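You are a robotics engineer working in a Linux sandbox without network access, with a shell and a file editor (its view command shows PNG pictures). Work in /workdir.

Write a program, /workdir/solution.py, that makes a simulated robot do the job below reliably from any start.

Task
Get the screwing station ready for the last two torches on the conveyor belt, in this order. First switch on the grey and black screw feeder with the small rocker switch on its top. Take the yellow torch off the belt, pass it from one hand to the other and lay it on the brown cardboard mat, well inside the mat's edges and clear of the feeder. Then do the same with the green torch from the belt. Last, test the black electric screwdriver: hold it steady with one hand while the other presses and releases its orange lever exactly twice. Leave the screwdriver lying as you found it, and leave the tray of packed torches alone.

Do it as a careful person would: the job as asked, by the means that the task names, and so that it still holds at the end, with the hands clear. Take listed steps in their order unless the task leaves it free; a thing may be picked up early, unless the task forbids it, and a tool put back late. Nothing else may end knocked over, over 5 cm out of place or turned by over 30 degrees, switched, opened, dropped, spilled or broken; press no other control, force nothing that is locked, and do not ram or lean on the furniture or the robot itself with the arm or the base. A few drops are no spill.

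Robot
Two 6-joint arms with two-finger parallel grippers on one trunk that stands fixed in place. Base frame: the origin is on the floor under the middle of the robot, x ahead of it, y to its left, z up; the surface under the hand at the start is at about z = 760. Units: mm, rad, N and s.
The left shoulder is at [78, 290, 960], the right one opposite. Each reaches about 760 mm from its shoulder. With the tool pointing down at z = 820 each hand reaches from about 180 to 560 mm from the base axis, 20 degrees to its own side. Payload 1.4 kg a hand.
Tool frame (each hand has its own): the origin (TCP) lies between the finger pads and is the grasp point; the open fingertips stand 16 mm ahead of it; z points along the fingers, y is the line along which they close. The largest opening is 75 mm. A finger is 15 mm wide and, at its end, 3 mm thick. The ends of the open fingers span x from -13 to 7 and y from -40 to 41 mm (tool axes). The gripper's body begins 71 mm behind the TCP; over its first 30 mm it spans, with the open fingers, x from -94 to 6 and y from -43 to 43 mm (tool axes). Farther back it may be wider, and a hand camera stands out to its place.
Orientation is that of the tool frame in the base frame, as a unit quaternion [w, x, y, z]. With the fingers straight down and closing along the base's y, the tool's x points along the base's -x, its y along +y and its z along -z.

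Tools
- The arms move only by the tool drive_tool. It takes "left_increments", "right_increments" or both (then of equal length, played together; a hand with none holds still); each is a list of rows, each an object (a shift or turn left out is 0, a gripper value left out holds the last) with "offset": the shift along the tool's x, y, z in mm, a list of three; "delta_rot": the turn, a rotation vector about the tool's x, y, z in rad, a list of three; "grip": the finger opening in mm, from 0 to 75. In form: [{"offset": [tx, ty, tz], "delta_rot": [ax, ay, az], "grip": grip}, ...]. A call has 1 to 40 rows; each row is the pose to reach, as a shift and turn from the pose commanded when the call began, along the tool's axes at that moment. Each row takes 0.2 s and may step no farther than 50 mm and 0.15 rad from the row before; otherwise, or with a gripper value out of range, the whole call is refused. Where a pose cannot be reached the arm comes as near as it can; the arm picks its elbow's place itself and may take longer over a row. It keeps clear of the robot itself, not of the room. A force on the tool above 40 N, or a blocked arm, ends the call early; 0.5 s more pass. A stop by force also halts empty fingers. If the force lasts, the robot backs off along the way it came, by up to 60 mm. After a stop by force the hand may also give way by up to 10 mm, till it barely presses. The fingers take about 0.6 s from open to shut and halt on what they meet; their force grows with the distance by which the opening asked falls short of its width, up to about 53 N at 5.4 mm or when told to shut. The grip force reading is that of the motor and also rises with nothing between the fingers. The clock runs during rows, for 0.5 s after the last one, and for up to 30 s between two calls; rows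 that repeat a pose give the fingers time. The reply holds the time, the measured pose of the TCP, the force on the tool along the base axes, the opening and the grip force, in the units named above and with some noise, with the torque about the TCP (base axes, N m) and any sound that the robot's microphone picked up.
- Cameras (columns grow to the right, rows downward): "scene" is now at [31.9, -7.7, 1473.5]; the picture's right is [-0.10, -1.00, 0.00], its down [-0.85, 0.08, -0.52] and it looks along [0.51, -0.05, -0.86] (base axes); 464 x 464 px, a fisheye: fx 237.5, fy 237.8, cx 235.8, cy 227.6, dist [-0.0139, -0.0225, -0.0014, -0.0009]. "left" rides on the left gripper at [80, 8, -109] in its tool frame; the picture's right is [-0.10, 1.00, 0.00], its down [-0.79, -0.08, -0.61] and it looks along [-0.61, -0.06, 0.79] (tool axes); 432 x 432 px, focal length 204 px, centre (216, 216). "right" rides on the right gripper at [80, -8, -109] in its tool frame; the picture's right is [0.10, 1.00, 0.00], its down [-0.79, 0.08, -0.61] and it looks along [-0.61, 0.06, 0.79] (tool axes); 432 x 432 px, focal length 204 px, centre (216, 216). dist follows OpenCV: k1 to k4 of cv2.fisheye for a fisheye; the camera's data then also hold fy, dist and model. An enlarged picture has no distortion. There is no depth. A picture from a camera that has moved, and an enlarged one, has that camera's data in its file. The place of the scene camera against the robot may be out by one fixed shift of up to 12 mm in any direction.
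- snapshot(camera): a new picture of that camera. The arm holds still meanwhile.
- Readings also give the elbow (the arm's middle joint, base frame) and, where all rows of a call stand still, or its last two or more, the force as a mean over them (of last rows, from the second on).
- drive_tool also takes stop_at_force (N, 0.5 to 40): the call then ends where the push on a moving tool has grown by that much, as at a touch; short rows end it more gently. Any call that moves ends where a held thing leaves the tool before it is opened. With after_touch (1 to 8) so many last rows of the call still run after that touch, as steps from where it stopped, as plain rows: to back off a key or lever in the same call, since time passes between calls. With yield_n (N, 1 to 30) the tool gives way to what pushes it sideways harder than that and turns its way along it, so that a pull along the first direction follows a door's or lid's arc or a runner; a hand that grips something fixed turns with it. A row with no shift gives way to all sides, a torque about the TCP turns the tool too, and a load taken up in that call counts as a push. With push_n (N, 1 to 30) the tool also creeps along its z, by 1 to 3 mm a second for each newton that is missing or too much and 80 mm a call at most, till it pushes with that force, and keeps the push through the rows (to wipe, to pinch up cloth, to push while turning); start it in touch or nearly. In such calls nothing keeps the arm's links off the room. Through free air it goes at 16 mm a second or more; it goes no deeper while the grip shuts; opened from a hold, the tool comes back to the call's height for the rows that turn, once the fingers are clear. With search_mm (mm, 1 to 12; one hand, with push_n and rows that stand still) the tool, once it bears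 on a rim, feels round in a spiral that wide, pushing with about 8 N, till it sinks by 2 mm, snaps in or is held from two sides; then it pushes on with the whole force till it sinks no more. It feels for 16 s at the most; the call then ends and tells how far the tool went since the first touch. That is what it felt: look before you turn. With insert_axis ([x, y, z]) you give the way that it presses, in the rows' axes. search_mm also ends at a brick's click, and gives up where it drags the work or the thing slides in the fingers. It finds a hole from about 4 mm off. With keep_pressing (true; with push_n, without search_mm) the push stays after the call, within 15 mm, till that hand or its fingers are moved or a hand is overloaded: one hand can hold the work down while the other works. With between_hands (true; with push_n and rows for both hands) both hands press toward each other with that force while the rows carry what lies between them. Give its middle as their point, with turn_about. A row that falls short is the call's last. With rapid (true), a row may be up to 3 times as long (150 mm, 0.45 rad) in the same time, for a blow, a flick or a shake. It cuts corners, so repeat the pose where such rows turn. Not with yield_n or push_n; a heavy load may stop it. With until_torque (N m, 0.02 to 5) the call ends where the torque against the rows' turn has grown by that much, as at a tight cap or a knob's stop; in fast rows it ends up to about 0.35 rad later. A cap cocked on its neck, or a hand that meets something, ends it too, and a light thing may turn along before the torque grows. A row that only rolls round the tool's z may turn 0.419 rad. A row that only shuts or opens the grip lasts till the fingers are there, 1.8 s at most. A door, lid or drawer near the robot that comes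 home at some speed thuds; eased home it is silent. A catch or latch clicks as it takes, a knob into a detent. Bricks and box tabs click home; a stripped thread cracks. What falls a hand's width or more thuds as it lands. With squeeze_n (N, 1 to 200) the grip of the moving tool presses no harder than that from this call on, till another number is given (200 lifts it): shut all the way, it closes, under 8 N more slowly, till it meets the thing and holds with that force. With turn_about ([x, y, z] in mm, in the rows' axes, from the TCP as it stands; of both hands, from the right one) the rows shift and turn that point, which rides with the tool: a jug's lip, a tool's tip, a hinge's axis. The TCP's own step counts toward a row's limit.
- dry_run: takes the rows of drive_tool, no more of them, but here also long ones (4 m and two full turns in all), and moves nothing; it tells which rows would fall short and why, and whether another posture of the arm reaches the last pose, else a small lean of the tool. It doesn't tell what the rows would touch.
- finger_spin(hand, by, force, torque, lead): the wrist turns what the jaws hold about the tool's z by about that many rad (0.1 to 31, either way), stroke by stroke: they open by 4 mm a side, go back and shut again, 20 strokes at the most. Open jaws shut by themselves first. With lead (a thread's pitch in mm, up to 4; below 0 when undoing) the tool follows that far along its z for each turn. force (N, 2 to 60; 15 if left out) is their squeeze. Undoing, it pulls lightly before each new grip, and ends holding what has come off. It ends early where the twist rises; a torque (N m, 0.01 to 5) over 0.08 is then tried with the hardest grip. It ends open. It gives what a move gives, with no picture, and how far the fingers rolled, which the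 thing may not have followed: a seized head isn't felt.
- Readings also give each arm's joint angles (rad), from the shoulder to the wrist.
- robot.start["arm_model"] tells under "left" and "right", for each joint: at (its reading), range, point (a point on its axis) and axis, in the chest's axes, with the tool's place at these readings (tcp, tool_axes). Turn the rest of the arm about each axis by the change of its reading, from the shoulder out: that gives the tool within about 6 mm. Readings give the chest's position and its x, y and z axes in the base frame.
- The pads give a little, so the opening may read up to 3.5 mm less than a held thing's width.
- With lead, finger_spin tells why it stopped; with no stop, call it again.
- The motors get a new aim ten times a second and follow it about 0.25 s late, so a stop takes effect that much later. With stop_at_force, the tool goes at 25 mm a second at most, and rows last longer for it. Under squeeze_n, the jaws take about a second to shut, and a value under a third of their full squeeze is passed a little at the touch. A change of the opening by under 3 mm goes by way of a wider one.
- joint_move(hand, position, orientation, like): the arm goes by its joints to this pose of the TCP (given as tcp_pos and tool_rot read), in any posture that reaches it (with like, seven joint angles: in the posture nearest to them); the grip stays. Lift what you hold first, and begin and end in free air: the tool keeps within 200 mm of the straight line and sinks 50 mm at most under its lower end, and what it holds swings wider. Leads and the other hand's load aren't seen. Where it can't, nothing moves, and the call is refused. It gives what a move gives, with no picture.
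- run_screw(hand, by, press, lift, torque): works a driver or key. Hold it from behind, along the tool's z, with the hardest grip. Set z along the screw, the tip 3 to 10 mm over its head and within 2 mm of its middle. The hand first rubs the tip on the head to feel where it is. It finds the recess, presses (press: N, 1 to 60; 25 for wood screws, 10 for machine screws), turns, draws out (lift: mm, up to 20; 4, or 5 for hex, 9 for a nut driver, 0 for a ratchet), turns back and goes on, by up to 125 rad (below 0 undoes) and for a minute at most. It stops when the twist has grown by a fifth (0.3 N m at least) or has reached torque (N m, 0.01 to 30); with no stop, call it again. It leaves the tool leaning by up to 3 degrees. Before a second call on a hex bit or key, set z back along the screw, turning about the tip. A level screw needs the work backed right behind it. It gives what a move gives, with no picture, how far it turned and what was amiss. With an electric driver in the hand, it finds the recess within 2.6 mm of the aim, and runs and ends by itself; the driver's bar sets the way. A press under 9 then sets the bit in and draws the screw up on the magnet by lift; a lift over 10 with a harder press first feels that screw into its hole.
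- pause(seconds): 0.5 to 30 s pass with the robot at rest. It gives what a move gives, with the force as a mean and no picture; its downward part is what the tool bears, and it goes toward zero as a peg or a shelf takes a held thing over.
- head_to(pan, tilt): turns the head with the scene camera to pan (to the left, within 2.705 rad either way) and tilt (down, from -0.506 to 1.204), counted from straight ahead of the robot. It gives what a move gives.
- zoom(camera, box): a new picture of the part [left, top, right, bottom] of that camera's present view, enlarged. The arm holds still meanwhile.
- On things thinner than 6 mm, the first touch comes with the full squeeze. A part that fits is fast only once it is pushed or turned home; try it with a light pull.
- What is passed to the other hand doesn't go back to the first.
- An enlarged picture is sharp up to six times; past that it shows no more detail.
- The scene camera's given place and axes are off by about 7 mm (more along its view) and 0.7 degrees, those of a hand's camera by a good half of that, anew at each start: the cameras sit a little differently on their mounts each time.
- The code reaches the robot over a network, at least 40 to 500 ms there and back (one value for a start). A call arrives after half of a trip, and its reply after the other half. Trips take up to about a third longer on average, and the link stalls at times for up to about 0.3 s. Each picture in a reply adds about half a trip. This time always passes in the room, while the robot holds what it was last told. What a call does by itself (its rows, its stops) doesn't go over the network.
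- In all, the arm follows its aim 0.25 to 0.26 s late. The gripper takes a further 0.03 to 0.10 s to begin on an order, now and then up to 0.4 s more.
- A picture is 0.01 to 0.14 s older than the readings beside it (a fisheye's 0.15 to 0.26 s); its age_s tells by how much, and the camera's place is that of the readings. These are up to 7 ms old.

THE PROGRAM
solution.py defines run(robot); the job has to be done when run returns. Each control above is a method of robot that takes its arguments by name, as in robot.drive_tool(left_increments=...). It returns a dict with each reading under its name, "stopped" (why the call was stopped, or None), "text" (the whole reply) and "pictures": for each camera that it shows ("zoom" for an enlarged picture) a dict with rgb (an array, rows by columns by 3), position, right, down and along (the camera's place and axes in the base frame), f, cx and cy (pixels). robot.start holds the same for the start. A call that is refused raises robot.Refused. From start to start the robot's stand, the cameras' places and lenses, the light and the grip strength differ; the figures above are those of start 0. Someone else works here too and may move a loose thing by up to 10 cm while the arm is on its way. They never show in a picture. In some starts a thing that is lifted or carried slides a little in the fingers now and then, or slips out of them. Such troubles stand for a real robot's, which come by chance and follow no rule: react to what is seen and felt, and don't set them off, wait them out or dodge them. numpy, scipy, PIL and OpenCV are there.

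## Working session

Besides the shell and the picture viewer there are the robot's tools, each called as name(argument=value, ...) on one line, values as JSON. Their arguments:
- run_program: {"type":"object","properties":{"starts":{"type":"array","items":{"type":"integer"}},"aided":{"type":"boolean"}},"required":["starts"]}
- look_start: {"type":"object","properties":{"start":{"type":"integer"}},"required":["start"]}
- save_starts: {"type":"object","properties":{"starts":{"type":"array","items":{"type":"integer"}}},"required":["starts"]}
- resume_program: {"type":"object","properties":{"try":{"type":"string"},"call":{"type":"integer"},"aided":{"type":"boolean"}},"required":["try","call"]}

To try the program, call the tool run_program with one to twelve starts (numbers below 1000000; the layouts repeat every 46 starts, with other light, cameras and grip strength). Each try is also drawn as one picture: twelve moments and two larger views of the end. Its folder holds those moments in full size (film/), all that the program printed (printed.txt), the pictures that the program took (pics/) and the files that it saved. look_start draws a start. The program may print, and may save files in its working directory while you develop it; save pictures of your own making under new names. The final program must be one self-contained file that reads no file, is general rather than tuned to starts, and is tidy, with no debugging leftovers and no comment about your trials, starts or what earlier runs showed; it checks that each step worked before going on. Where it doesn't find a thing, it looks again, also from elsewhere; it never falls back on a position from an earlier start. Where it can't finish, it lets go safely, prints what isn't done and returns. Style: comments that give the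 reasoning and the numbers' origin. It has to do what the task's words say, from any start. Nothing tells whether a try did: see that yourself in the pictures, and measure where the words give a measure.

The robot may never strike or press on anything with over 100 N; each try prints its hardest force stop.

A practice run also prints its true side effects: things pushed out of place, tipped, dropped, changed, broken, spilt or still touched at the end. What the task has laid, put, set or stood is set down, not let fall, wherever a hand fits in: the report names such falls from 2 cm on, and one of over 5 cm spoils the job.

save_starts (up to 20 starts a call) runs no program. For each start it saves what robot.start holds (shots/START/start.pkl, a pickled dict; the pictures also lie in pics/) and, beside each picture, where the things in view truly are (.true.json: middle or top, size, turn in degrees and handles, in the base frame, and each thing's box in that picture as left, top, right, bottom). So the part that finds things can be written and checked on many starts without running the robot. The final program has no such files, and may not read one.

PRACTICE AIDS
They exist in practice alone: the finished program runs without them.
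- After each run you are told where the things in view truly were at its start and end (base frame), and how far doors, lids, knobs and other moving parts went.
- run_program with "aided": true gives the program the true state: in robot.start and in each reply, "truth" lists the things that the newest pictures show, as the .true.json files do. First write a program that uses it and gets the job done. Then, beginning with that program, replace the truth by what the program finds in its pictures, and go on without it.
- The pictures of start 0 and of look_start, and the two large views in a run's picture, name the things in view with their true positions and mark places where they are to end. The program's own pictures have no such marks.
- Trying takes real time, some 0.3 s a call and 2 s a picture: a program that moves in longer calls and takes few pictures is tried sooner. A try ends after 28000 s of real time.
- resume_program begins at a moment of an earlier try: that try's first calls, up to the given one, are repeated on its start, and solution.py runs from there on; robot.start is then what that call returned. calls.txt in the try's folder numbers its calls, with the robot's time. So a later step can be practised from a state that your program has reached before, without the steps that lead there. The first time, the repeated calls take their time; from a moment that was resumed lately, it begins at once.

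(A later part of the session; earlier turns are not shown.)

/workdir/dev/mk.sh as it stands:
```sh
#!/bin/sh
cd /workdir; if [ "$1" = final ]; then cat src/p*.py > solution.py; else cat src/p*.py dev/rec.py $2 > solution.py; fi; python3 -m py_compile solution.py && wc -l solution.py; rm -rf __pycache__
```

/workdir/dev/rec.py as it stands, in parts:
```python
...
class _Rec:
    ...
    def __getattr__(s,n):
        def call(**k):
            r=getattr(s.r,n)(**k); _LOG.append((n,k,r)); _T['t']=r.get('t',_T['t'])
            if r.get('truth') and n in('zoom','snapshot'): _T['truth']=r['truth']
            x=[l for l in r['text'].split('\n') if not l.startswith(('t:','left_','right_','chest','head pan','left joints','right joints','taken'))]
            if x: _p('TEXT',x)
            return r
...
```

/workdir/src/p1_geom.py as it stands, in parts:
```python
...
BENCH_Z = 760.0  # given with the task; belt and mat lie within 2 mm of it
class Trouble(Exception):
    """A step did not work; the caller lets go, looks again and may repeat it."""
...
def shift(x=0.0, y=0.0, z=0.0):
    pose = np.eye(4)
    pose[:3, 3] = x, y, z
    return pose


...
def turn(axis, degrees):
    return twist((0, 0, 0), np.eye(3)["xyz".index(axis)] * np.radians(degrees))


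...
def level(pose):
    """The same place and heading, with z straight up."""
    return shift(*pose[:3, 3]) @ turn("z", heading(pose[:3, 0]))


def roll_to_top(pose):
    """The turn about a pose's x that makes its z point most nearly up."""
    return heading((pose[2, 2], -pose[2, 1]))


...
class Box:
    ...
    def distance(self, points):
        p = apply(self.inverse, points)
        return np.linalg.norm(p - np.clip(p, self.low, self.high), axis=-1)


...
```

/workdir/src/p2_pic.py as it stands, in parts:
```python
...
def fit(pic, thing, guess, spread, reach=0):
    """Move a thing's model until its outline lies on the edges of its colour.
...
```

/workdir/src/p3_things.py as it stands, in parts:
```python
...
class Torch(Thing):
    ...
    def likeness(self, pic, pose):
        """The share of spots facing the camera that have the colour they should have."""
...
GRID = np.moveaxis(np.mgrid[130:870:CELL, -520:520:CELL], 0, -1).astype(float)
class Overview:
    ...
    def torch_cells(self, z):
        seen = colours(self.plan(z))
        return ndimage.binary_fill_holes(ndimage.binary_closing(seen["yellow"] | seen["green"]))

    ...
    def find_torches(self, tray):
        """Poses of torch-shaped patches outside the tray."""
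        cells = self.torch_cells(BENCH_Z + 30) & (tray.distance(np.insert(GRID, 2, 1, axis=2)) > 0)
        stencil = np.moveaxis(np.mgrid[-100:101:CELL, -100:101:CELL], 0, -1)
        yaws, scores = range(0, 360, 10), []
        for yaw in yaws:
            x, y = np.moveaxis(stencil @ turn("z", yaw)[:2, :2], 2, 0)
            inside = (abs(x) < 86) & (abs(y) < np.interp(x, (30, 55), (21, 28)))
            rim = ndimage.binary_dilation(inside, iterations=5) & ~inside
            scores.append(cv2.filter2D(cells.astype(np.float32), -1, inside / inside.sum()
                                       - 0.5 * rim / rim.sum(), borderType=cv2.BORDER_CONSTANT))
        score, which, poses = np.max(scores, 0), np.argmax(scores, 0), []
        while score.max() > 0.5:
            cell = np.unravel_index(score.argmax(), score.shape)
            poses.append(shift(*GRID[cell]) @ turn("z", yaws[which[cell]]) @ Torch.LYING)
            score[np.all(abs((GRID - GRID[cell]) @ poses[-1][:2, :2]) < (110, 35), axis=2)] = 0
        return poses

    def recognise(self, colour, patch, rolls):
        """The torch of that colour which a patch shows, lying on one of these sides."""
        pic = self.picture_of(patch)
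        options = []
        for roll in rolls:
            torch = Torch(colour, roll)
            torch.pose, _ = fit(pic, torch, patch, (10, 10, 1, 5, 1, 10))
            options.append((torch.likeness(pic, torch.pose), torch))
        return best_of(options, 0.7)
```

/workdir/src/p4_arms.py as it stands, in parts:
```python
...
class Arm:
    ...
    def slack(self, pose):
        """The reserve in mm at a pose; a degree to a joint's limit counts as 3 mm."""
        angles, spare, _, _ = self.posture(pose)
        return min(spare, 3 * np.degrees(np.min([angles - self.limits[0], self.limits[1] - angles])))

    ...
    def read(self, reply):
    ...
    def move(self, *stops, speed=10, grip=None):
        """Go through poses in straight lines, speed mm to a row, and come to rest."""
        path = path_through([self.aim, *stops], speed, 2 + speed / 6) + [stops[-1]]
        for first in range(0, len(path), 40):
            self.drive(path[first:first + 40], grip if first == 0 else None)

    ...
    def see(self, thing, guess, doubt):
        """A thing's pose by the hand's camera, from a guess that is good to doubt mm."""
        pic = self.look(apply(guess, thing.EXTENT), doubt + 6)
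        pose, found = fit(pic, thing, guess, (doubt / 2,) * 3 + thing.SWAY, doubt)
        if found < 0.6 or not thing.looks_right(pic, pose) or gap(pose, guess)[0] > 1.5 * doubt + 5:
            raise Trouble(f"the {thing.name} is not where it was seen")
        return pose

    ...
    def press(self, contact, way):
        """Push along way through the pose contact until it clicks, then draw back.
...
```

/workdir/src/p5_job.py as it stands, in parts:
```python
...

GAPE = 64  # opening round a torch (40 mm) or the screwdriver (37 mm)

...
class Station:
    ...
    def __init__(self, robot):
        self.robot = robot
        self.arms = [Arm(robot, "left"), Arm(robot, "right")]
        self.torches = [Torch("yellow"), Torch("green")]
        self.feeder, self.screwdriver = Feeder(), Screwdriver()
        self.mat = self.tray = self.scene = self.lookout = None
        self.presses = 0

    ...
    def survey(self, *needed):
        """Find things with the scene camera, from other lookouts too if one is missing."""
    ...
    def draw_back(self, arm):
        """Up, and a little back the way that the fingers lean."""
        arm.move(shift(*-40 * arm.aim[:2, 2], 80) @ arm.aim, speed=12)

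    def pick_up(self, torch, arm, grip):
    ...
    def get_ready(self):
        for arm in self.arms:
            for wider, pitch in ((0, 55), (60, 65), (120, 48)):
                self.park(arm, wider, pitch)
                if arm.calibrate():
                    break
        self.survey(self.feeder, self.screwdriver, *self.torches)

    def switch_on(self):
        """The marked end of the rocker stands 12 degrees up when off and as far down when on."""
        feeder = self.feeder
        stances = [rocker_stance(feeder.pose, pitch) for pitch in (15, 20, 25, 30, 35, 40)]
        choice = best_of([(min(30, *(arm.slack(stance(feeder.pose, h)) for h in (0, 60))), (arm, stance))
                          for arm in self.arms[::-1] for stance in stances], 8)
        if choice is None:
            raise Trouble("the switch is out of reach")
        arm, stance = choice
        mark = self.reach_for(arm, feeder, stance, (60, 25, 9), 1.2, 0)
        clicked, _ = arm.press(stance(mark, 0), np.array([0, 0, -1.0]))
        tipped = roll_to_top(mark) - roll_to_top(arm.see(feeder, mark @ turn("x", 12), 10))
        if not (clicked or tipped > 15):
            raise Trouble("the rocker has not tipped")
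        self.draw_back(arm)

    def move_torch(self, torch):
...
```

```bash
cd /workdir && python3 - <<'E'
p='/workdir/src/p3_things.py'; s=open(p).read()
s=s.replace('''        cells = self.torch_cells(BENCH_Z + 30) & (tray.distance(np.insert(GRID, 2, 1, axis=2)) > 0)
''','''        points = np.insert(GRID, 2, BENCH_Z + 30, axis=2)
        sight = self.left.eye - points
        cells = self.torch_cells(BENCH_Z + 30) & (tray.distance(points + 65 * sight / sight[..., 2:]) > 4)
''')
s=s.replace('''            torch.pose, _ = fit(pic, torch, patch, (10, 10, 1, 5, 1, 10))
            options.append((torch.likeness(pic, torch.pose), torch))''','''            torch.pose, found = fit(pic, torch, patch, (10, 10, 1, 5, 1, 10))
            if found > 0.55:
                options.append((torch.likeness(pic, torch.pose), torch))''')
open(p,'w').write(s)
p='/workdir/src/p5_job.py'; s=open(p).read()
s=s.replace("GAPE = 64  # opening round a torch (40 mm) or the screwdriver (37 mm)","GAPE = 62  # opening round a torch (41 mm) or the screwdriver (37 mm)")
open(p,'w').write(s)
E
python3 dev/t2.py 2>&1 | sed 's/np.float64//g' | grep -v "switch\|^ *\[" | tail -18; dev/mk.sh
```

```text
2 mid [359.49  65.78] [385.0, 70.0, 762.0] yellow [230.21 -20.7 ]
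  yellow torch left (-62, 0, 44) ease 43 pass [-29.49  -0.14 873.22] ypr [-103.13   14.92    0.88] ease 39 46 room 66 2.6
     spot [  0. -45. 783.] ypr [180.  -3.   0.] room 63 ease 24 0.7
  green torch left (-62, 0, 44) ease 19 pass [-34.75 -89.15 875.66] ypr [-111.52    0.11    0.1 ] ease 43 46 room 0 2.5
     spot [ -4.92  76.33 783.  ] ypr [-165.   -3.    0.] room 44 ease 26 0.3
  test left [(0.45), (40.0), (-30.0)] 7.241917535975858 24.191458573536437
3 mid [430.98 124.49] [435.0, 120.0, 762.0] yellow [238.92 -17.83]
  yellow torch left (-62, 0, 44) ease 50 pass [-24.07   3.12 872.16] ypr [-99.6   14.88   9.25] ease 38 40 room 72 2.6
     spot [ 11.65 -43.47 783.  ] ypr [-165.   -3.    0.] room 54 ease 58 0.6
  green torch left (-62, 0, 44) ease 18 pass [-19.11  16.05 891.01] ypr [-84.73   9.38   1.97] ease 38 39 room 0 2.6
     spot [-15.53  57.96 783.  ] ypr [-165.   -3.    0.] room 49 ease 25 0.3
  test left [(0.7), (36.0), (-10.0)] 11.322694760220429 26.095281920534703
4 mid [368.74 113.5 ] [385.0, 120.0, 762.0] yellow [232.36 -15.53]
  yellow torch left (-62, 0, 44) ease 48 pass [-20.31   1.03 873.48] ypr [-104.48   14.48    6.87] ease 38 46 room 67 2.7
     spot [  0. -45. 783.] ypr [180.  -3.   0.] room 64 ease 33 0.7
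  green torch left (-62, 0, 44) ease 20 pass [-45.04 -93.36 876.58] ypr [-109.1     0.24    0.05] ease 39 47 room 0 2.6
     spot [ -4.92  76.33 783.  ] ypr [-165.   -3.    0.] room 44 ease 29 0.3
  test left [(0.7), (36.0), (-10.0)] 8.219754002153934 23.36644131669611
1260 solution.py
```

run_program(starts=[4])

```text
start 4: the program ran to its end; ended at 298 s after 280 calls; force stops 0; side effects: none; picture: runs/010_start4/film.png
truly, at the start (base frame, mm): unscrewed torch middle [603.0, 100.0, 782.0], turned -90.0 degrees; taped cardboard mat top [385.0, 120.0, 762.0], turned -90.0 degrees; unscrewed torch middle [604.0, 220.0, 782.0], turned -90.0 degrees; electric screwdriver middle [326.0, -193.0, 782.0], turned -165.0 degrees; screwdriver lever middle [314.0, -196.0, 799.0], turned to -0.0 degrees (shut 0.0, open 4.0); spare bit middle [327.0, -425.0, 766.0], turned 173.0 degrees; bit box middle [340.0, -425.0, 771.0], turned -94.0 degrees; spare bit middle [340.0, -425.0, 766.0], turned 176.0 degrees; spare bit middle [353.0, -425.0, 766.0], turned 179.0 degrees; screwdriver cord middle [267.0, -551.0, 766.0]; torch plug slider middle [300.0, 303.0, 861.0], slid to 0.0 (shut 0.0, open 16.0); screwdriver bit middle [293.0, -65.0, 781.0], turned to -0.0 degrees (shut 0.0, open 360.0); count slip middle [370.0, -530.0, 761.0], its own corners [[323.0, -486.0, 760.0], [313.0, -559.0, 760.0], [417.0, -574.0, 760.0], [427.0, -501.0, 760.0]], 100% lying open; feeder plug middle [509.0, -420.0, 845.0], turned -90.0 degrees; torch switch middle [386.0, 304.0, 873.0], slid to -0.0 (shut 0.0, open 5.0); screwed torch middle [363.0, 308.0, 853.0], turned 92.0 degrees
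truly, at the end (base frame, mm): feeder power switch middle [521.0, -157.0, 904.0], turned to 12.0 degrees (shut -12.0, open 12.0); unscrewed torch middle [603.0, 100.0, 782.0], turned -90.0 degrees; taped cardboard mat top [385.0, 120.0, 762.0], turned -90.0 degrees; unscrewed torch middle [604.0, 220.0, 782.0], turned -90.0 degrees; electric screwdriver middle [326.0, -193.0, 782.0], turned -165.0 degrees; screwdriver lever middle [314.0, -196.0, 799.0], turned to -0.0 degrees (shut 0.0, open 4.0); torch switch middle [386.0, 304.0, 873.0], slid to -0.0 (shut 0.0, open 5.0); feeder plug middle [509.0, -420.0, 845.0], turned -90.0 degrees; screwed torch middle [363.0, 308.0, 853.0], turned 92.0 degrees; screwed torch middle [363.0, 404.0, 834.0], turned 86.0 degrees; torch plug slider middle [300.0, 303.0, 861.0], slid to 0.0 (shut 0.0, open 16.0); screwed torch middle [329.0, 352.0, 824.0], turned -63.0 degrees; screw box middle [419.0, -293.0, 790.0], turned -88.0 degrees; screwed torch middle [326.0, 444.0, 826.0], turned -61.0 degrees; feeder cord middle [495.0, -321.0, 771.0]; screwed torch middle [375.0, 327.0, 791.0], turned -88.0 degrees
truly, parts that move: screwdriver lever turns from 0 (shut) to 4 (open) degrees: -0 at the start, -0 to -0 on the way, -0 at the end; torch plug slider slides from 0 (shut) to 16 (open) mm: 0 at the start, 0 to 0 on the way, 0 at the end; screwdriver bit turns from 0 (shut) to 360 (open) degrees: -0 at the start, -0 to -0 on the way, -0 at the end; torch switch slides from 0 (shut) to 5 (open) mm: -0 at the start, -0 to -0 on the way, -0 at the end; feeder power switch turns from -12 (shut) to 12 (open) degrees: -12 at the start, -12 to 12 on the way, 12 at the end
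Trouble (switch on the feeder): the right hand could not reach
Trouble (switch on the feeder): the rocker has not tipped
Trouble (switch on the feeder): the rocker has not tipped
Trouble (switch on the feeder): the rocker has not tipped
Trouble (switch on the feeder): the rocker has not tipped
Trouble (switch on the feeder): the rocker has not tipped
Trouble (switch on the feeder): the rocker has not tipped
Not done: switch on the feeder; pass the yellow torch and lay it on the mat; pass the green torch and lay it on the mat; test the screwdriver
```

```bash
cd /workdir && head -32 runs/010_start4/dbg.txt | cut -c1-260
```

```text
head: cannot open 'runs/010_start4/dbg.txt' for reading: No such file or directory
```

```bash
cd /workdir && ls -la runs/010_start4 runs/009_start4 | head -30; ls runs/010_start4/pics | wc -l; du -sh runs/010_start4; df -h /workdir | tail -1; head -40 runs/010_start4/calls.txt | tr '\n' ';'
```

```text
runs/009_start4:
total 10444
drwxr-xr-x  4 agent agent    4096 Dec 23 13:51 .
drwxr-xr-x 14 agent agent    4096 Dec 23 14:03 ..
-rw-r--r--  1 agent agent    2033 Jan  1  1970 calls.txt
drwxr-xr-x  2 agent agent    4096 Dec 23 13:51 film
-rw-r--r--  1 agent agent  965234 Jan  1  1970 film.png
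-rw-r--r--  1 agent agent 9688432 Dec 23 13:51 log.pkl
drwxr-xr-x  2 agent agent    4096 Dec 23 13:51 pics
-rw-r--r--  1 agent agent    5710 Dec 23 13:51 printed.txt
-rw-r--r--  1 agent agent    4339 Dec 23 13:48 solution.py

runs/010_start4:
total 1008
drwxr-xr-x  4 agent agent   4096 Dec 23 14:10 .
drwxr-xr-x 14 agent agent   4096 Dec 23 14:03 ..
-rw-r--r--  1 agent agent   5868 Jan  1  1970 calls.txt
drwxr-xr-x  2 agent agent   4096 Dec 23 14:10 film
-rw-r--r--  1 agent agent 941273 Jan  1  1970 film.png
drwxr-xr-x  2 agent agent   4096 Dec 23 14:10 pics
-rw-r--r--  1 agent agent    553 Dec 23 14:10 printed.txt
-rw-r--r--  1 agent agent  60625 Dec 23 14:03 solution.py
112
17M	runs/010_start4
/dev/vda        252G  1.7G   80G   3% /
1 3.2 s drive_tool;2 3.2 s zoom;3 5.8 s drive_tool;4 5.8 s zoom;5 7.3 s head_to;6 8.3 s pause;7 8.4 s snapshot;8 8.4 s zoom;9 8.5 s zoom;10 9.3 s zoom;11 9.4 s zoom;12 12.9 s drive_tool;13 12.9 s zoom;14 14.8 s drive_tool;15 14.8 s zoom;16 16.2 s drive_tool;17 16.2 s zoom;18 17.2 s drive_tool;19 18.2 s drive_tool;20 19.1 s drive_tool;21 20.1 s drive_tool;22 20.1 s zoom;23 21.3 s drive_tool;24 22.3 s drive_tool;25 23.2 s drive_tool;26 23.3 s zoom;27 24.5 s drive_tool;28 25.6 s drive_tool;29 26.9 s drive_tool;30 28.0 s drive_tool;31 29.2 s drive_tool;32 30.3 s drive_tool;33 31.5 s drive_tool;34 31.5 s zoom;35 33.5 s drive_tool;36 34.6 s pause;37 36.9 s drive_tool;38 37.0 s zoom;39 37.0 s zoom;40 40.2 s drive_tool;
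```

```bash
cd /workdir && ls runs/010_start4/pics | head -4; python3 - <<'E'
p='/workdir/src/p5_job.py'; s=open(p).read()
s=s.replace('''        """Up, and a little back the way that the fingers lean."""
        arm.move(shift(*-40 * arm.aim[:2, 2], 80) @ arm.aim, speed=12)
''','''        """Up, and a little back the way that the fingers lean, as far as the arm reaches."""
        goals = [shift(*-40 * arm.aim[:2, 2], rise) @ arm.aim for rise in (80, 60, 40)]
        arm.move(max(goals, key=lambda goal: min(arm.slack(goal), 10)), speed=12)
''')
s=s.replace('''                    break
        self.survey(self.feeder, self.screwdriver, *self.torches)
''','''                    break
''')
s=s.replace('''        clicked, _ = arm.press(stance(mark, 0), np.array([0, 0, -1.0]))
        tipped = roll_to_top(mark) - roll_to_top(arm.see(feeder, mark @ turn("x", 12), 10))
        if not (clicked or tipped > 15):
            raise Trouble("the rocker has not tipped")
        self.draw_back(arm)
''','''        if self.rocker_off is None:
            self.rocker_off = roll_to_top(mark)
        clicked, _ = arm.press(stance(mark, 0), np.array([0, 0, -1.0]))
        if not (self.rocker_off - roll_to_top(arm.see(feeder, level(mark), 10)) > 15 or clicked):
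            raise Trouble("the rocker has not tipped")
        arm.move(stance(mark, 60))
''')
s=s.replace("self.scene = self.lookout = None","self.scene = self.lookout = self.rocker_off = None")
open(p,'w').write(s)
p='/workdir/dev/rec.py'; s=open(p).read()
s=s.replace("_LOG.append((n,k,r));","_LOG.append((n,k,{**r,'pictures':{c:{a:b for a,b in d.items() if a!='rgb'} for c,d in (r.get('pictures') or {}).items()}}));")
open(p,'w').write(s)
E
dev/mk.sh
```

```text
000_left.json
000_left.png
000_right.json
000_right.png
1261 solution.py
```

run_program(starts=[4,0])

```text
start 4: the program ran to its end; ended at 248 s after 186 calls; force stops 0; side effects: none; picture: runs/011_start4/film.png
truly, at the start (base frame, mm): unscrewed torch middle [603.0, 100.0, 782.0], turned -90.0 degrees; taped cardboard mat top [385.0, 120.0, 762.0], turned -90.0 degrees; unscrewed torch middle [604.0, 220.0, 782.0], turned -90.0 degrees; electric screwdriver middle [326.0, -193.0, 782.0], turned -165.0 degrees; screwdriver lever middle [314.0, -196.0, 799.0], turned to -0.0 degrees (shut 0.0, open 4.0); spare bit middle [327.0, -425.0, 766.0], turned 173.0 degrees; bit box middle [340.0, -425.0, 771.0], turned -94.0 degrees; spare bit middle [340.0, -425.0, 766.0], turned 176.0 degrees; spare bit middle [353.0, -425.0, 766.0], turned 179.0 degrees; screwdriver cord middle [267.0, -551.0, 766.0]; torch plug slider middle [300.0, 303.0, 861.0], slid to 0.0 (shut 0.0, open 16.0); screwdriver bit middle [293.0, -65.0, 781.0], turned to -0.0 degrees (shut 0.0, open 360.0); count slip middle [370.0, -530.0, 761.0], its own corners [[323.0, -486.0, 760.0], [313.0, -559.0, 760.0], [417.0, -574.0, 760.0], [427.0, -501.0, 760.0]], 100% lying open; feeder plug middle [509.0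, -420.0, 845.0], turned -90.0 degrees; torch switch middle [386.0, 304.0, 873.0], slid to -0.0 (shut 0.0, open 5.0); screwed torch middle [363.0, 308.0, 853.0], turned 92.0 degrees
truly, at the end (base frame, mm): feeder power switch middle [521.0, -157.0, 904.0], turned to 12.0 degrees (shut -12.0, open 12.0); unscrewed torch middle [381.0, 69.0, 785.0], turned 92.0 degrees; taped cardboard mat top [385.0, 120.0, 762.0], turned -90.0 degrees; unscrewed torch middle [375.0, 185.0, 785.0], turned 107.0 degrees; electric screwdriver middle [326.0, -193.0, 781.0], turned -165.0 degrees; screwdriver lever middle [313.0, -196.0, 799.0], turned to -0.0 degrees (shut 0.0, open 4.0); torch switch middle [386.0, 304.0, 873.0], slid to -0.0 (shut 0.0, open 5.0); feeder plug middle [509.0, -420.0, 845.0], turned -90.0 degrees; screwed torch middle [363.0, 308.0, 853.0], turned 92.0 degrees; screwed torch middle [363.0, 404.0, 834.0], turned 86.0 degrees; torch plug slider middle [300.0, 303.0, 861.0], slid to 0.0 (shut 0.0, open 16.0); screwed torch middle [329.0, 352.0, 824.0], turned -63.0 degrees; screwed torch middle [326.0, 444.0, 826.0], turned -61.0 degrees; screw box middle [420.0, -293.0, 790.0], turned -88.0 degrees; screwed torch middle [316.0, 546.0, 874.0], turned 118.0 degrees; screwed torch middle [375.0, 327.0, 791.0], turned -88.0 degrees
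truly, parts that move: screwdriver lever turns from 0 (shut) to 4 (open) degrees: -0 at the start, -0 to 3.6 on the way, -0 at the end; torch plug slider slides from 0 (shut) to 16 (open) mm: 0 at the start, 0 to 0 on the way, 0 at the end; screwdriver bit turns from 0 (shut) to 360 (open) degrees: -0 at the start, -0 to 33996.4 on the way, 33996.4 at the end; torch switch slides from 0 (shut) to 5 (open) mm: -0 at the start, -0 to -0 on the way, -0 at the end; feeder power switch turns from -12 (shut) to 12 (open) degrees: -12 at the start, -12 to 12 on the way, 12 at the end; direction switch slides from 0 (shut) to 6 (open) mm: 0 at the start, 0 to 0 on the way, 0 at the end

start 0: the program ran to its end; ended at 292 s after 207 calls; force stops 0; side effects: none; picture: runs/011_start0/film.png
truly, at the start (base frame, mm): feeder power switch middle [521.0, -107.0, 904.0], turned to -12.0 degrees (shut -12.0, open 12.0); unscrewed torch middle [603.0, 150.0, 782.0], turned -90.0 degrees; taped cardboard mat top [385.0, 170.0, 762.0], turned -90.0 degrees; unscrewed torch middle [604.0, 270.0, 782.0], turned -90.0 degrees; electric screwdriver middle [326.0, -143.0, 782.0], turned -165.0 degrees; screwdriver lever middle [314.0, -146.0, 799.0], turned to -0.0 degrees (shut 0.0, open 4.0); screwdriver cord middle [267.0, -501.0, 766.0]; spare bit middle [327.0, -375.0, 766.0], turned 173.0 degrees; bit box middle [340.0, -375.0, 771.0], turned -94.0 degrees; spare bit middle [340.0, -375.0, 766.0], turned 176.0 degrees; torch plug slider middle [300.0, 353.0, 861.0], slid to 0.0 (shut 0.0, open 16.0); spare bit middle [353.0, -375.0, 766.0], turned 179.0 degrees; count slip middle [370.0, -480.0, 761.0], its own corners [[323.0, -436.0, 760.0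], [313.0, -509.0, 760.0], [417.0, -524.0, 760.0], [427.0, -451.0, 760.0]], 100% lying open; torch switch middle [386.0, 354.0, 873.0], slid to -0.0 (shut 0.0, open 5.0); screwed torch middle [363.0, 358.0, 853.0], turned 92.0 degrees; screwdriver bit middle [293.0, -15.0, 781.0], turned to -0.0 degrees (shut 0.0, open 360.0)
truly, at the end (base frame, mm): unscrewed torch middle [408.0, 149.0, 785.0], turned 148.0 degrees; taped cardboard mat top [385.0, 170.0, 762.0], turned -90.0 degrees; unscrewed torch middle [309.0, 211.0, 785.0], turned 162.0 degrees; electric screwdriver middle [326.0, -143.0, 781.0], turned -165.0 degrees; screwdriver lever middle [313.0, -147.0, 799.0], turned to -0.0 degrees (shut 0.0, open 4.0); torch switch middle [386.0, 354.0, 873.0], slid to -0.0 (shut 0.0, open 5.0); feeder plug middle [509.0, -370.0, 845.0], turned -90.0 degrees; screwed torch middle [363.0, 358.0, 853.0], turned 92.0 degrees; torch plug slider middle [300.0, 353.0, 861.0], slid to 0.0 (shut 0.0, open 16.0); screwed torch middle [363.0, 454.0, 834.0], turned 86.0 degrees; screwed torch middle [329.0, 402.0, 824.0], turned -63.0 degrees; screwed torch middle [326.0, 494.0, 826.0], turned -61.0 degrees; screw box middle [420.0, -243.0, 790.0], turned -88.0 degrees; feeder cord middle [495.0, -271.0, 771.0]; bit box middle [340.0, -375.0, 771.0], turned -94.0 degrees; screwed torch middle [327.0, 431.0, 788.0], turned -88.0 degrees
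truly, parts that move: feeder power switch turns from -12 (shut) to 12 (open) degrees: -12 at the start, -12 to 12 on the way, 12 at the end; screwdriver lever turns from 0 (shut) to 4 (open) degrees: -0 at the start, -0 to 3.6 on the way, -0 at the end; torch plug slider slides from 0 (shut) to 16 (open) mm: 0 at the start, 0 to 0 on the way, 0 at the end; torch switch slides from 0 (shut) to 5 (open) mm: -0 at the start, -0 to -0 on the way, -0 at the end; screwdriver bit turns from 0 (shut) to 360 (open) degrees: -0 at the start, -0 to 37823 on the way, 37823 at the end; direction switch slides from 0 (shut) to 6 (open) mm: 0 at the start, 0 to 0 on the way, 0 at the end
```

```bash
cd /workdir && sed -e 's/  */ /g; s/\[ /[/g' runs/011_start0/dbg.txt | cut -c1-230; ls runs/011_start0/pics | sed -n '7,14p'
```

```text
002_zoom.json
002_zoom.png
005_zoom.json
005_zoom.png
008_scene.json
008_scene.png
009_zoom.json
009_zoom.pngsed: can't read runs/011_start0/dbg.txt: No such file or directory
```

View /workdir/runs/011_start0/film.png

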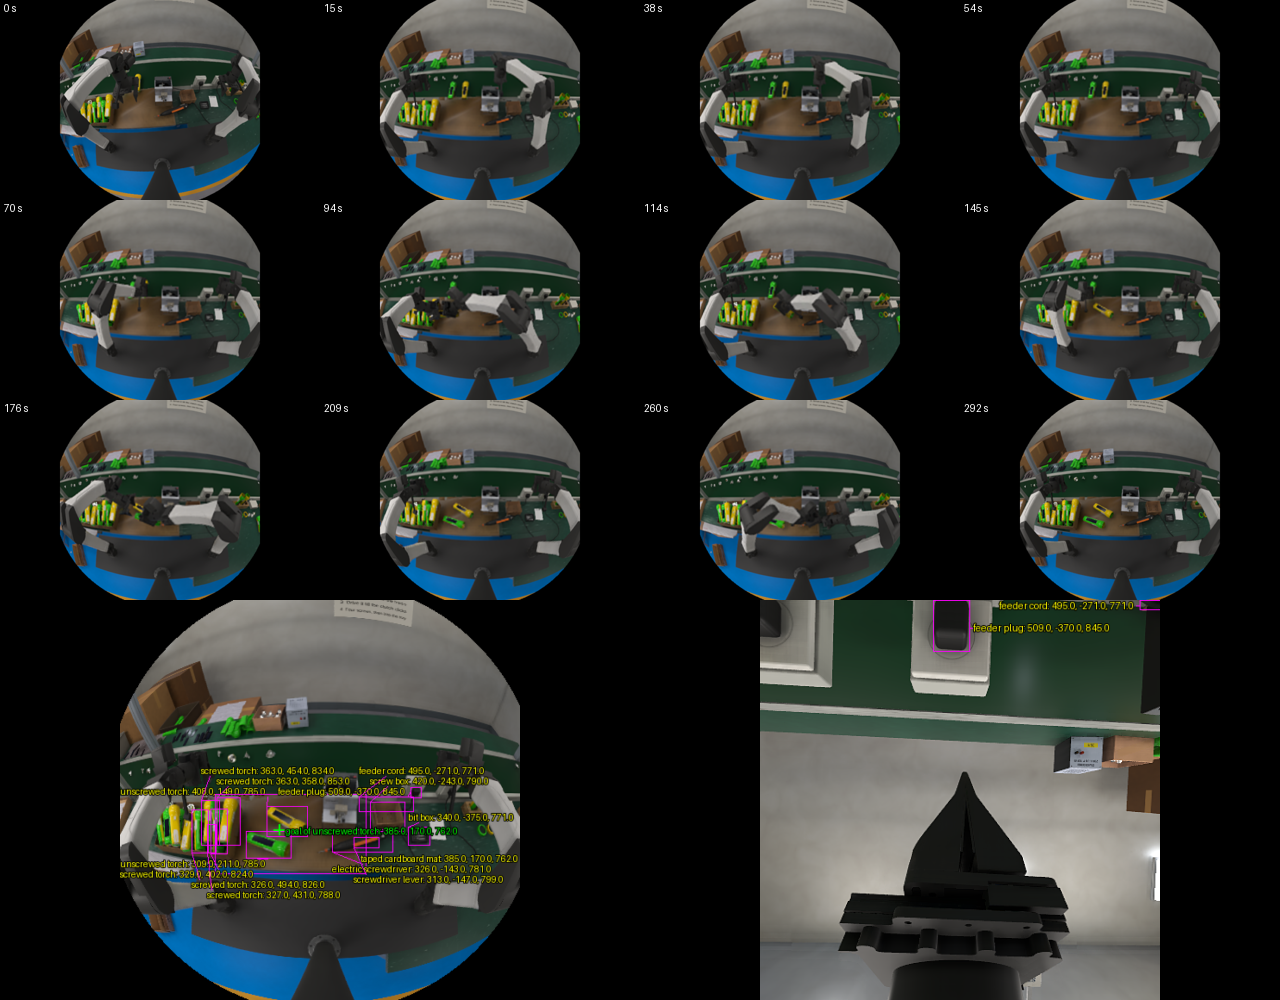

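```bash
cd /workdir; ls -la runs/011_start0 runs/011_start4; cat runs/011_start0/printed.txt; tail -12 solution.py | cut -c1-200
```

```text
runs/011_start0:
total 996
drwxr-xr-x  4 agent agent   4096 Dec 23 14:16 .
drwxr-xr-x 16 agent agent   4096 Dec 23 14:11 ..
-rw-r--r--  1 agent agent   4245 Jan  1  1970 calls.txt
drwxr-xr-x  2 agent agent   4096 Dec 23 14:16 film
-rw-r--r--  1 agent agent 933288 Jan  1  1970 film.png
drwxr-xr-x  2 agent agent   4096 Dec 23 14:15 pics
-rw-r--r--  1 agent agent      0 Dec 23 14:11 printed.txt
-rw-r--r--  1 agent agent  60862 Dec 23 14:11 solution.py

runs/011_start4:
total 1016
drwxr-xr-x  4 agent agent   4096 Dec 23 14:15 .
drwxr-xr-x 16 agent agent   4096 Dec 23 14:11 ..
-rw-r--r--  1 agent agent   3786 Jan  1  1970 calls.txt
drwxr-xr-x  2 agent agent   4096 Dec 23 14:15 film
-rw-r--r--  1 agent agent 957499 Jan  1  1970 film.png
drwxr-xr-x  2 agent agent   4096 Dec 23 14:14 pics
-rw-r--r--  1 agent agent      0 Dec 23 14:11 printed.txt
-rw-r--r--  1 agent agent  60862 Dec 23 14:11 solution.py
_wrap(Arm,'lower',None,lambda s,r,*a:_p('lower',_tr(s),'torch',_f(s.pose@s.hold)))
_wrap(Arm,'press',None,lambda s,r,c,w:_p('press',r[0],'deepest',(r[1]-c)[:3,3],_tr(s)))
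_wrap(Station,'take_in',None,lambda s,r,v:_p('survey',_T['cpu'],*[f"{t.name[:6]} {t.pose[:2,3]} {heading(t.pose[:3,0]):.0f} r{-roll_to_top(t.pose@getattr(t,'roll',np.eye(4))):.0f}" for t in r]))
_wrap(Station,'plan_pass',None,lambda s,r,t,g,gr:_p('plan_pass',_T['cpu'],g.name,gr,r is not None and _f(r),'mid',s.mat_middle()))
_wrap(Station,'plan_spot',None,lambda s,r,*a:_p('plan_spot',_T['cpu'],_f(r),'room %.0f'%s.room(r,s.obstacles())))
_run=run
def run(robot):
    try: _run(_Rec(robot))
    except Exception: _p(_tb.format_exc()); _print(_tb.format_exc()[-600:])
    finally:
        if not getattr(robot,'replay',0):
            _pk.dump(dict(start=robot.start,log=_LOG,fits=_FITS),open('log.pkl','wb')); open('dbg.txt','w').write('\n'.join(_OUT)+'\n')
```

```bash
cd /workdir && sed -i "s/if not getattr(robot,'replay',0):/if not _T.get('replay'):/" dev/rec.py && dev/mk.sh
```

```text
1261 solution.py
```

run_program(starts=[1,2,3])

```text
start 1: the program ran to its end; ended at 279 s after 199 calls; force stops 0; side effects: none; picture: runs/012_start1/film.png
truly, at the start (base frame, mm): feeder power switch middle [471.0, -157.0, 904.0], turned to -12.0 degrees (shut -12.0, open 12.0); unscrewed torch middle [553.0, 100.0, 782.0], turned -90.0 degrees; taped cardboard mat top [335.0, 120.0, 762.0], turned -90.0 degrees; unscrewed torch middle [554.0, 220.0, 782.0], turned -90.0 degrees; electric screwdriver middle [276.0, -193.0, 782.0], turned -165.0 degrees; screwdriver lever middle [264.0, -196.0, 799.0], turned to -0.0 degrees (shut 0.0, open 4.0); torch switch middle [343.0, 307.0, 872.0], slid to -0.0 (shut 0.0, open 5.0); direction switch middle [285.0, -263.0, 795.0], slid to 0.0 (shut 0.0, open 6.0); torch plug slider middle [258.0, 307.0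, 860.0], slid to 0.0 (shut 0.0, open 16.0); screwed torch middle [321.0, 311.0, 853.0], turned 92.0 degrees; screw box middle [369.0, -293.0, 790.0], turned -88.0 degrees; feeder plug middle [459.0, -420.0, 845.0], turned -90.0 degrees; bit box middle [290.0, -425.0, 771.0], turned -94.0 degrees; spare bit middle [304.0, -425.0, 766.0], turned 179.0 degrees; spare bit middle [290.0, -425.0, 766.0], turned 176.0 degrees; spare bit middle [277.0, -425.0, 766.0], turned 173.0 degrees
truly, at the end (base frame, mm): feeder power switch middle [471.0, -157.0, 904.0], turned to 12.0 degrees (shut -12.0, open 12.0); unscrewed torch middle [377.0, 107.0, 785.0], turned 149.0 degrees; taped cardboard mat top [335.0, 120.0, 762.0], turned -90.0 degrees; unscrewed torch middle [292.0, 145.0, 785.0], turned 148.0 degrees; electric screwdriver middle [276.0, -194.0, 781.0], turned -165.0 degrees; screwdriver lever middle [264.0, -197.0, 799.0], turned to -0.0 degrees (shut 0.0, open 4.0); feeder plug middle [459.0, -420.0, 845.0], turned -90.0 degrees; torch switch middle [343.0, 307.0, 872.0], slid to -0.0 (shut 0.0, open 5.0); screwed torch middle [321.0, 311.0, 853.0], turned 92.0 degrees; screwed torch middle [312.0, 406.0, 834.0], turned 83.0 degrees; feeder cord middle [445.0, -321.0, 771.0]; screw box middle [370.0, -293.0, 790.0], turned -88.0 degrees; torch plug slider middle [258.0, 307.0, 860.0], slid to 0.0 (shut 0.0, open 16.0); screwed torch middle [276.0, 446.0, 825.0], turned -61.0 degrees; screwed torch middle [280.0, 353.0, 824.0], turned -62.0 degrees; screwed torch middle [265.0, 547.0, 874.0], turned 118.0 degrees
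truly, parts that move: feeder power switch turns from -12 (shut) to 12 (open) degrees: -12 at the start, -12 to 12 on the way, 12 at the end; screwdriver lever turns from 0 (shut) to 4 (open) degrees: -0 at the start, -0 to 3.2 on the way, -0 at the end; torch switch slides from 0 (shut) to 5 (open) mm: -0 at the start, -0 to -0 on the way, -0 at the end; direction switch slides from 0 (shut) to 6 (open) mm: 0 at the start, 0 to 0 on the way, 0 at the end; torch plug slider slides from 0 (shut) to 16 (open) mm: 0 at the start, 0 to 0 on the way, 0 at the end; screwdriver bit turns from 0 (shut) to 360 (open) degrees: -0 at the start, -0 to 48498.9 on the way, 48498.9 at the end

start 2: the program ran to its end; ended at 307 s after 209 calls; force stops 0; side effects: none; picture: runs/012_start2/film.png
truly, at the start (base frame, mm): feeder power switch middle [521.0, -207.0, 904.0], turned to -12.0 degrees (shut -12.0, open 12.0); unscrewed torch middle [603.0, 50.0, 782.0], turned -90.0 degrees; taped cardboard mat top [385.0, 70.0, 762.0], turned -90.0 degrees; unscrewed torch middle [604.0, 170.0, 782.0], turned -90.0 degrees; electric screwdriver middle [326.0, -243.0, 782.0], turned -165.0 degrees; screwdriver lever middle [314.0, -246.0, 799.0], turned to -0.0 degrees (shut 0.0, open 4.0); torch plug slider middle [300.0, 253.0, 861.0], slid to 0.0 (shut 0.0, open 16.0); torch switch middle [386.0, 254.0, 873.0], slid to -0.0 (shut 0.0, open 5.0); screwed torch middle [363.0, 258.0, 853.0], turned 92.0 degrees; spare bit middle [327.0, -475.0, 766.0], turned 173.0 degrees; bit box middle [340.0, -475.0, 771.0], turned -94.0 degrees; spare bit middle [340.0, -475.0, 766.0], turned 176.0 degrees; spare bit middle [353.0, -475.0, 766.0], turned 179.0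 degrees; screwdriver cord middle [267.0, -601.0, 766.0]; screwed torch middle [329.0, 302.0, 824.0], turned -63.0 degrees; count slip middle [370.0, -580.0, 761.0], its own corners [[323.0, -536.0, 760.0], [313.0, -609.0, 760.0], [417.0, -624.0, 760.0], [427.0, -551.0, 760.0]], 100% lying open
truly, at the end (base frame, mm): feeder power switch middle [521.0, -207.0, 904.0], turned to 12.0 degrees (shut -12.0, open 12.0); unscrewed torch middle [384.0, 16.0, 785.0], turned 91.0 degrees; taped cardboard mat top [385.0, 70.0, 762.0], turned -90.0 degrees; unscrewed torch middle [372.0, 130.0, 785.0], turned 91.0 degrees; electric screwdriver middle [326.0, -242.0, 782.0], turned -165.0 degrees; screwdriver lever middle [313.0, -246.0, 799.0], turned to -0.0 degrees (shut 0.0, open 4.0); torch switch middle [386.0, 254.0, 873.0], slid to -0.0 (shut 0.0, open 5.0); feeder plug middle [509.0, -470.0, 845.0], turned -90.0 degrees; screwed torch middle [363.0, 354.0, 834.0], turned 86.0 degrees; screwed torch middle [363.0, 258.0, 853.0], turned 92.0 degrees; screwed torch middle [326.0, 394.0, 826.0], turned -61.0 degrees; screw box middle [420.0, -343.0, 790.0], turned -88.0 degrees; screwed torch middle [316.0, 496.0, 874.0], turned 118.0 degrees; screwed torch middle [329.0, 302.0, 824.0], turned -63.0 degrees; torch plug slider middle [300.0, 253.0, 861.0], slid to 0.0 (shut 0.0, open 16.0); screwed torch middle [310.0, 446.0, 835.0], turned 105.0 degrees
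truly, parts that move: feeder power switch turns from -12 (shut) to 12 (open) degrees: -12 at the start, -12 to 12 on the way, 12 at the end; screwdriver lever turns from 0 (shut) to 4 (open) degrees: -0 at the start, -0 to 3.6 on the way, -0 at the end; torch plug slider slides from 0 (shut) to 16 (open) mm: 0 at the start, 0 to 0 on the way, 0 at the end; torch switch slides from 0 (shut) to 5 (open) mm: -0 at the start, -0 to -0 on the way, -0 at the end; direction switch slides from 0 (shut) to 6 (open) mm: 0 at the start, 0 to 0 on the way, 0 at the end; screwdriver bit turns from 0 (shut) to 360 (open) degrees: -0 at the start, -0 to 35648.3 on the way, 35648.3 at the end
Trouble (pass the green torch and lay it on the mat): the green torch is not where it was seen
Trouble (pass the green torch and lay it on the mat): the green torch is not where it was seen
Trouble (pass the green torch and lay it on the mat): the green torch is not where it was seen

start 3: the program ran to its end; ended at 260 s after 193 calls; force stops 0; side effects: none; picture: runs/012_start3/film.png
truly, at the start (base frame, mm): feeder power switch middle [571.0, -157.0, 904.0], turned to -12.0 degrees (shut -12.0, open 12.0); unscrewed torch middle [653.0, 100.0, 782.0], turned -90.0 degrees; taped cardboard mat top [435.0, 120.0, 762.0], turned -90.0 degrees; unscrewed torch middle [654.0, 220.0, 782.0], turned -90.0 degrees; electric screwdriver middle [376.0, -193.0, 782.0], turned -165.0 degrees; screwdriver lever middle [364.0, -196.0, 799.0], turned to -0.0 degrees (shut 0.0, open 4.0); screwdriver bit middle [343.0, -65.0, 781.0], turned to -0.0 degrees (shut 0.0, open 360.0); torch plug slider middle [350.0, 303.0, 861.0], slid to 0.0 (shut 0.0, open 16.0); screw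 feeder middle [508.0, -108.0, 832.0], turned -94.0 degrees; screwed torch middle [413.0, 308.0, 853.0], turned 92.0 degrees; torch switch middle [436.0, 304.0, 873.0], slid to -0.0 (shut 0.0, open 5.0); screw box middle [469.0, -293.0, 790.0], turned -88.0 degrees; screwed torch middle [379.0, 352.0, 824.0], turned -63.0 degrees; screwed torch middle [425.0, 327.0, 791.0], turned -88.0 degrees; screwed torch middle [377.0, 381.0, 788.0], turned -88.0 degrees; screwed torch middle [413.0, 404.0, 834.0], turned 86.0 degrees
truly, at the end (base frame, mm): feeder power switch middle [571.0, -157.0, 904.0], turned to 12.0 degrees (shut -12.0, open 12.0); unscrewed torch middle [415.0, 69.0, 785.0], turned 88.0 degrees; taped cardboard mat top [435.0, 120.0, 762.0], turned -90.0 degrees; unscrewed torch middle [398.0, 198.0, 785.0], turned 104.0 degrees; electric screwdriver middle [376.0, -193.0, 782.0], turned -165.0 degrees; screwdriver lever middle [364.0, -196.0, 799.0], turned to -0.0 degrees (shut 0.0, open 4.0); torch switch middle [436.0, 304.0, 873.0], slid to -0.0 (shut 0.0, open 5.0); screwed torch middle [413.0, 308.0, 853.0], turned 92.0 degrees; torch plug slider middle [350.0, 303.0, 861.0], slid to 0.0 (shut 0.0, open 16.0); screwed torch middle [413.0, 404.0, 834.0], turned 86.0 degrees; screwed torch middle [379.0, 352.0, 824.0], turned -63.0 degrees; screwed torch middle [376.0, 444.0, 826.0], turned -61.0 degrees; screwed torch middle [425.0, 327.0, 791.0], turned -88.0 degrees; feeder plug middle [559.0, -420.0, 845.0], turned -90.0 degrees; screwed torch middle [377.0, 381.0, 788.0], turned -88.0 degrees; screwed torch middle [415.0, 438.0, 788.0], turned -89.0 degrees
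truly, parts that move: feeder power switch turns from -12 (shut) to 12 (open) degrees: -12 at the start, -12 to 12 on the way, 12 at the end; screwdriver lever turns from 0 (shut) to 4 (open) degrees: -0 at the start, -0 to 3.6 on the way, -0 at the end; screwdriver bit turns from 0 (shut) to 360 (open) degrees: -0 at the start, -0 to 28244.5 on the way, 28244.5 at the end; torch plug slider slides from 0 (shut) to 16 (open) mm: 0 at the start, 0 to 0 on the way, 0 at the end; torch switch slides from 0 (shut) to 5 (open) mm: -0 at the start, -0 to -0 on the way, -0 at the end; direction switch slides from 0 (shut) to 6 (open) mm: 0 at the start, 0 to 0 on the way, -0 at the end
```

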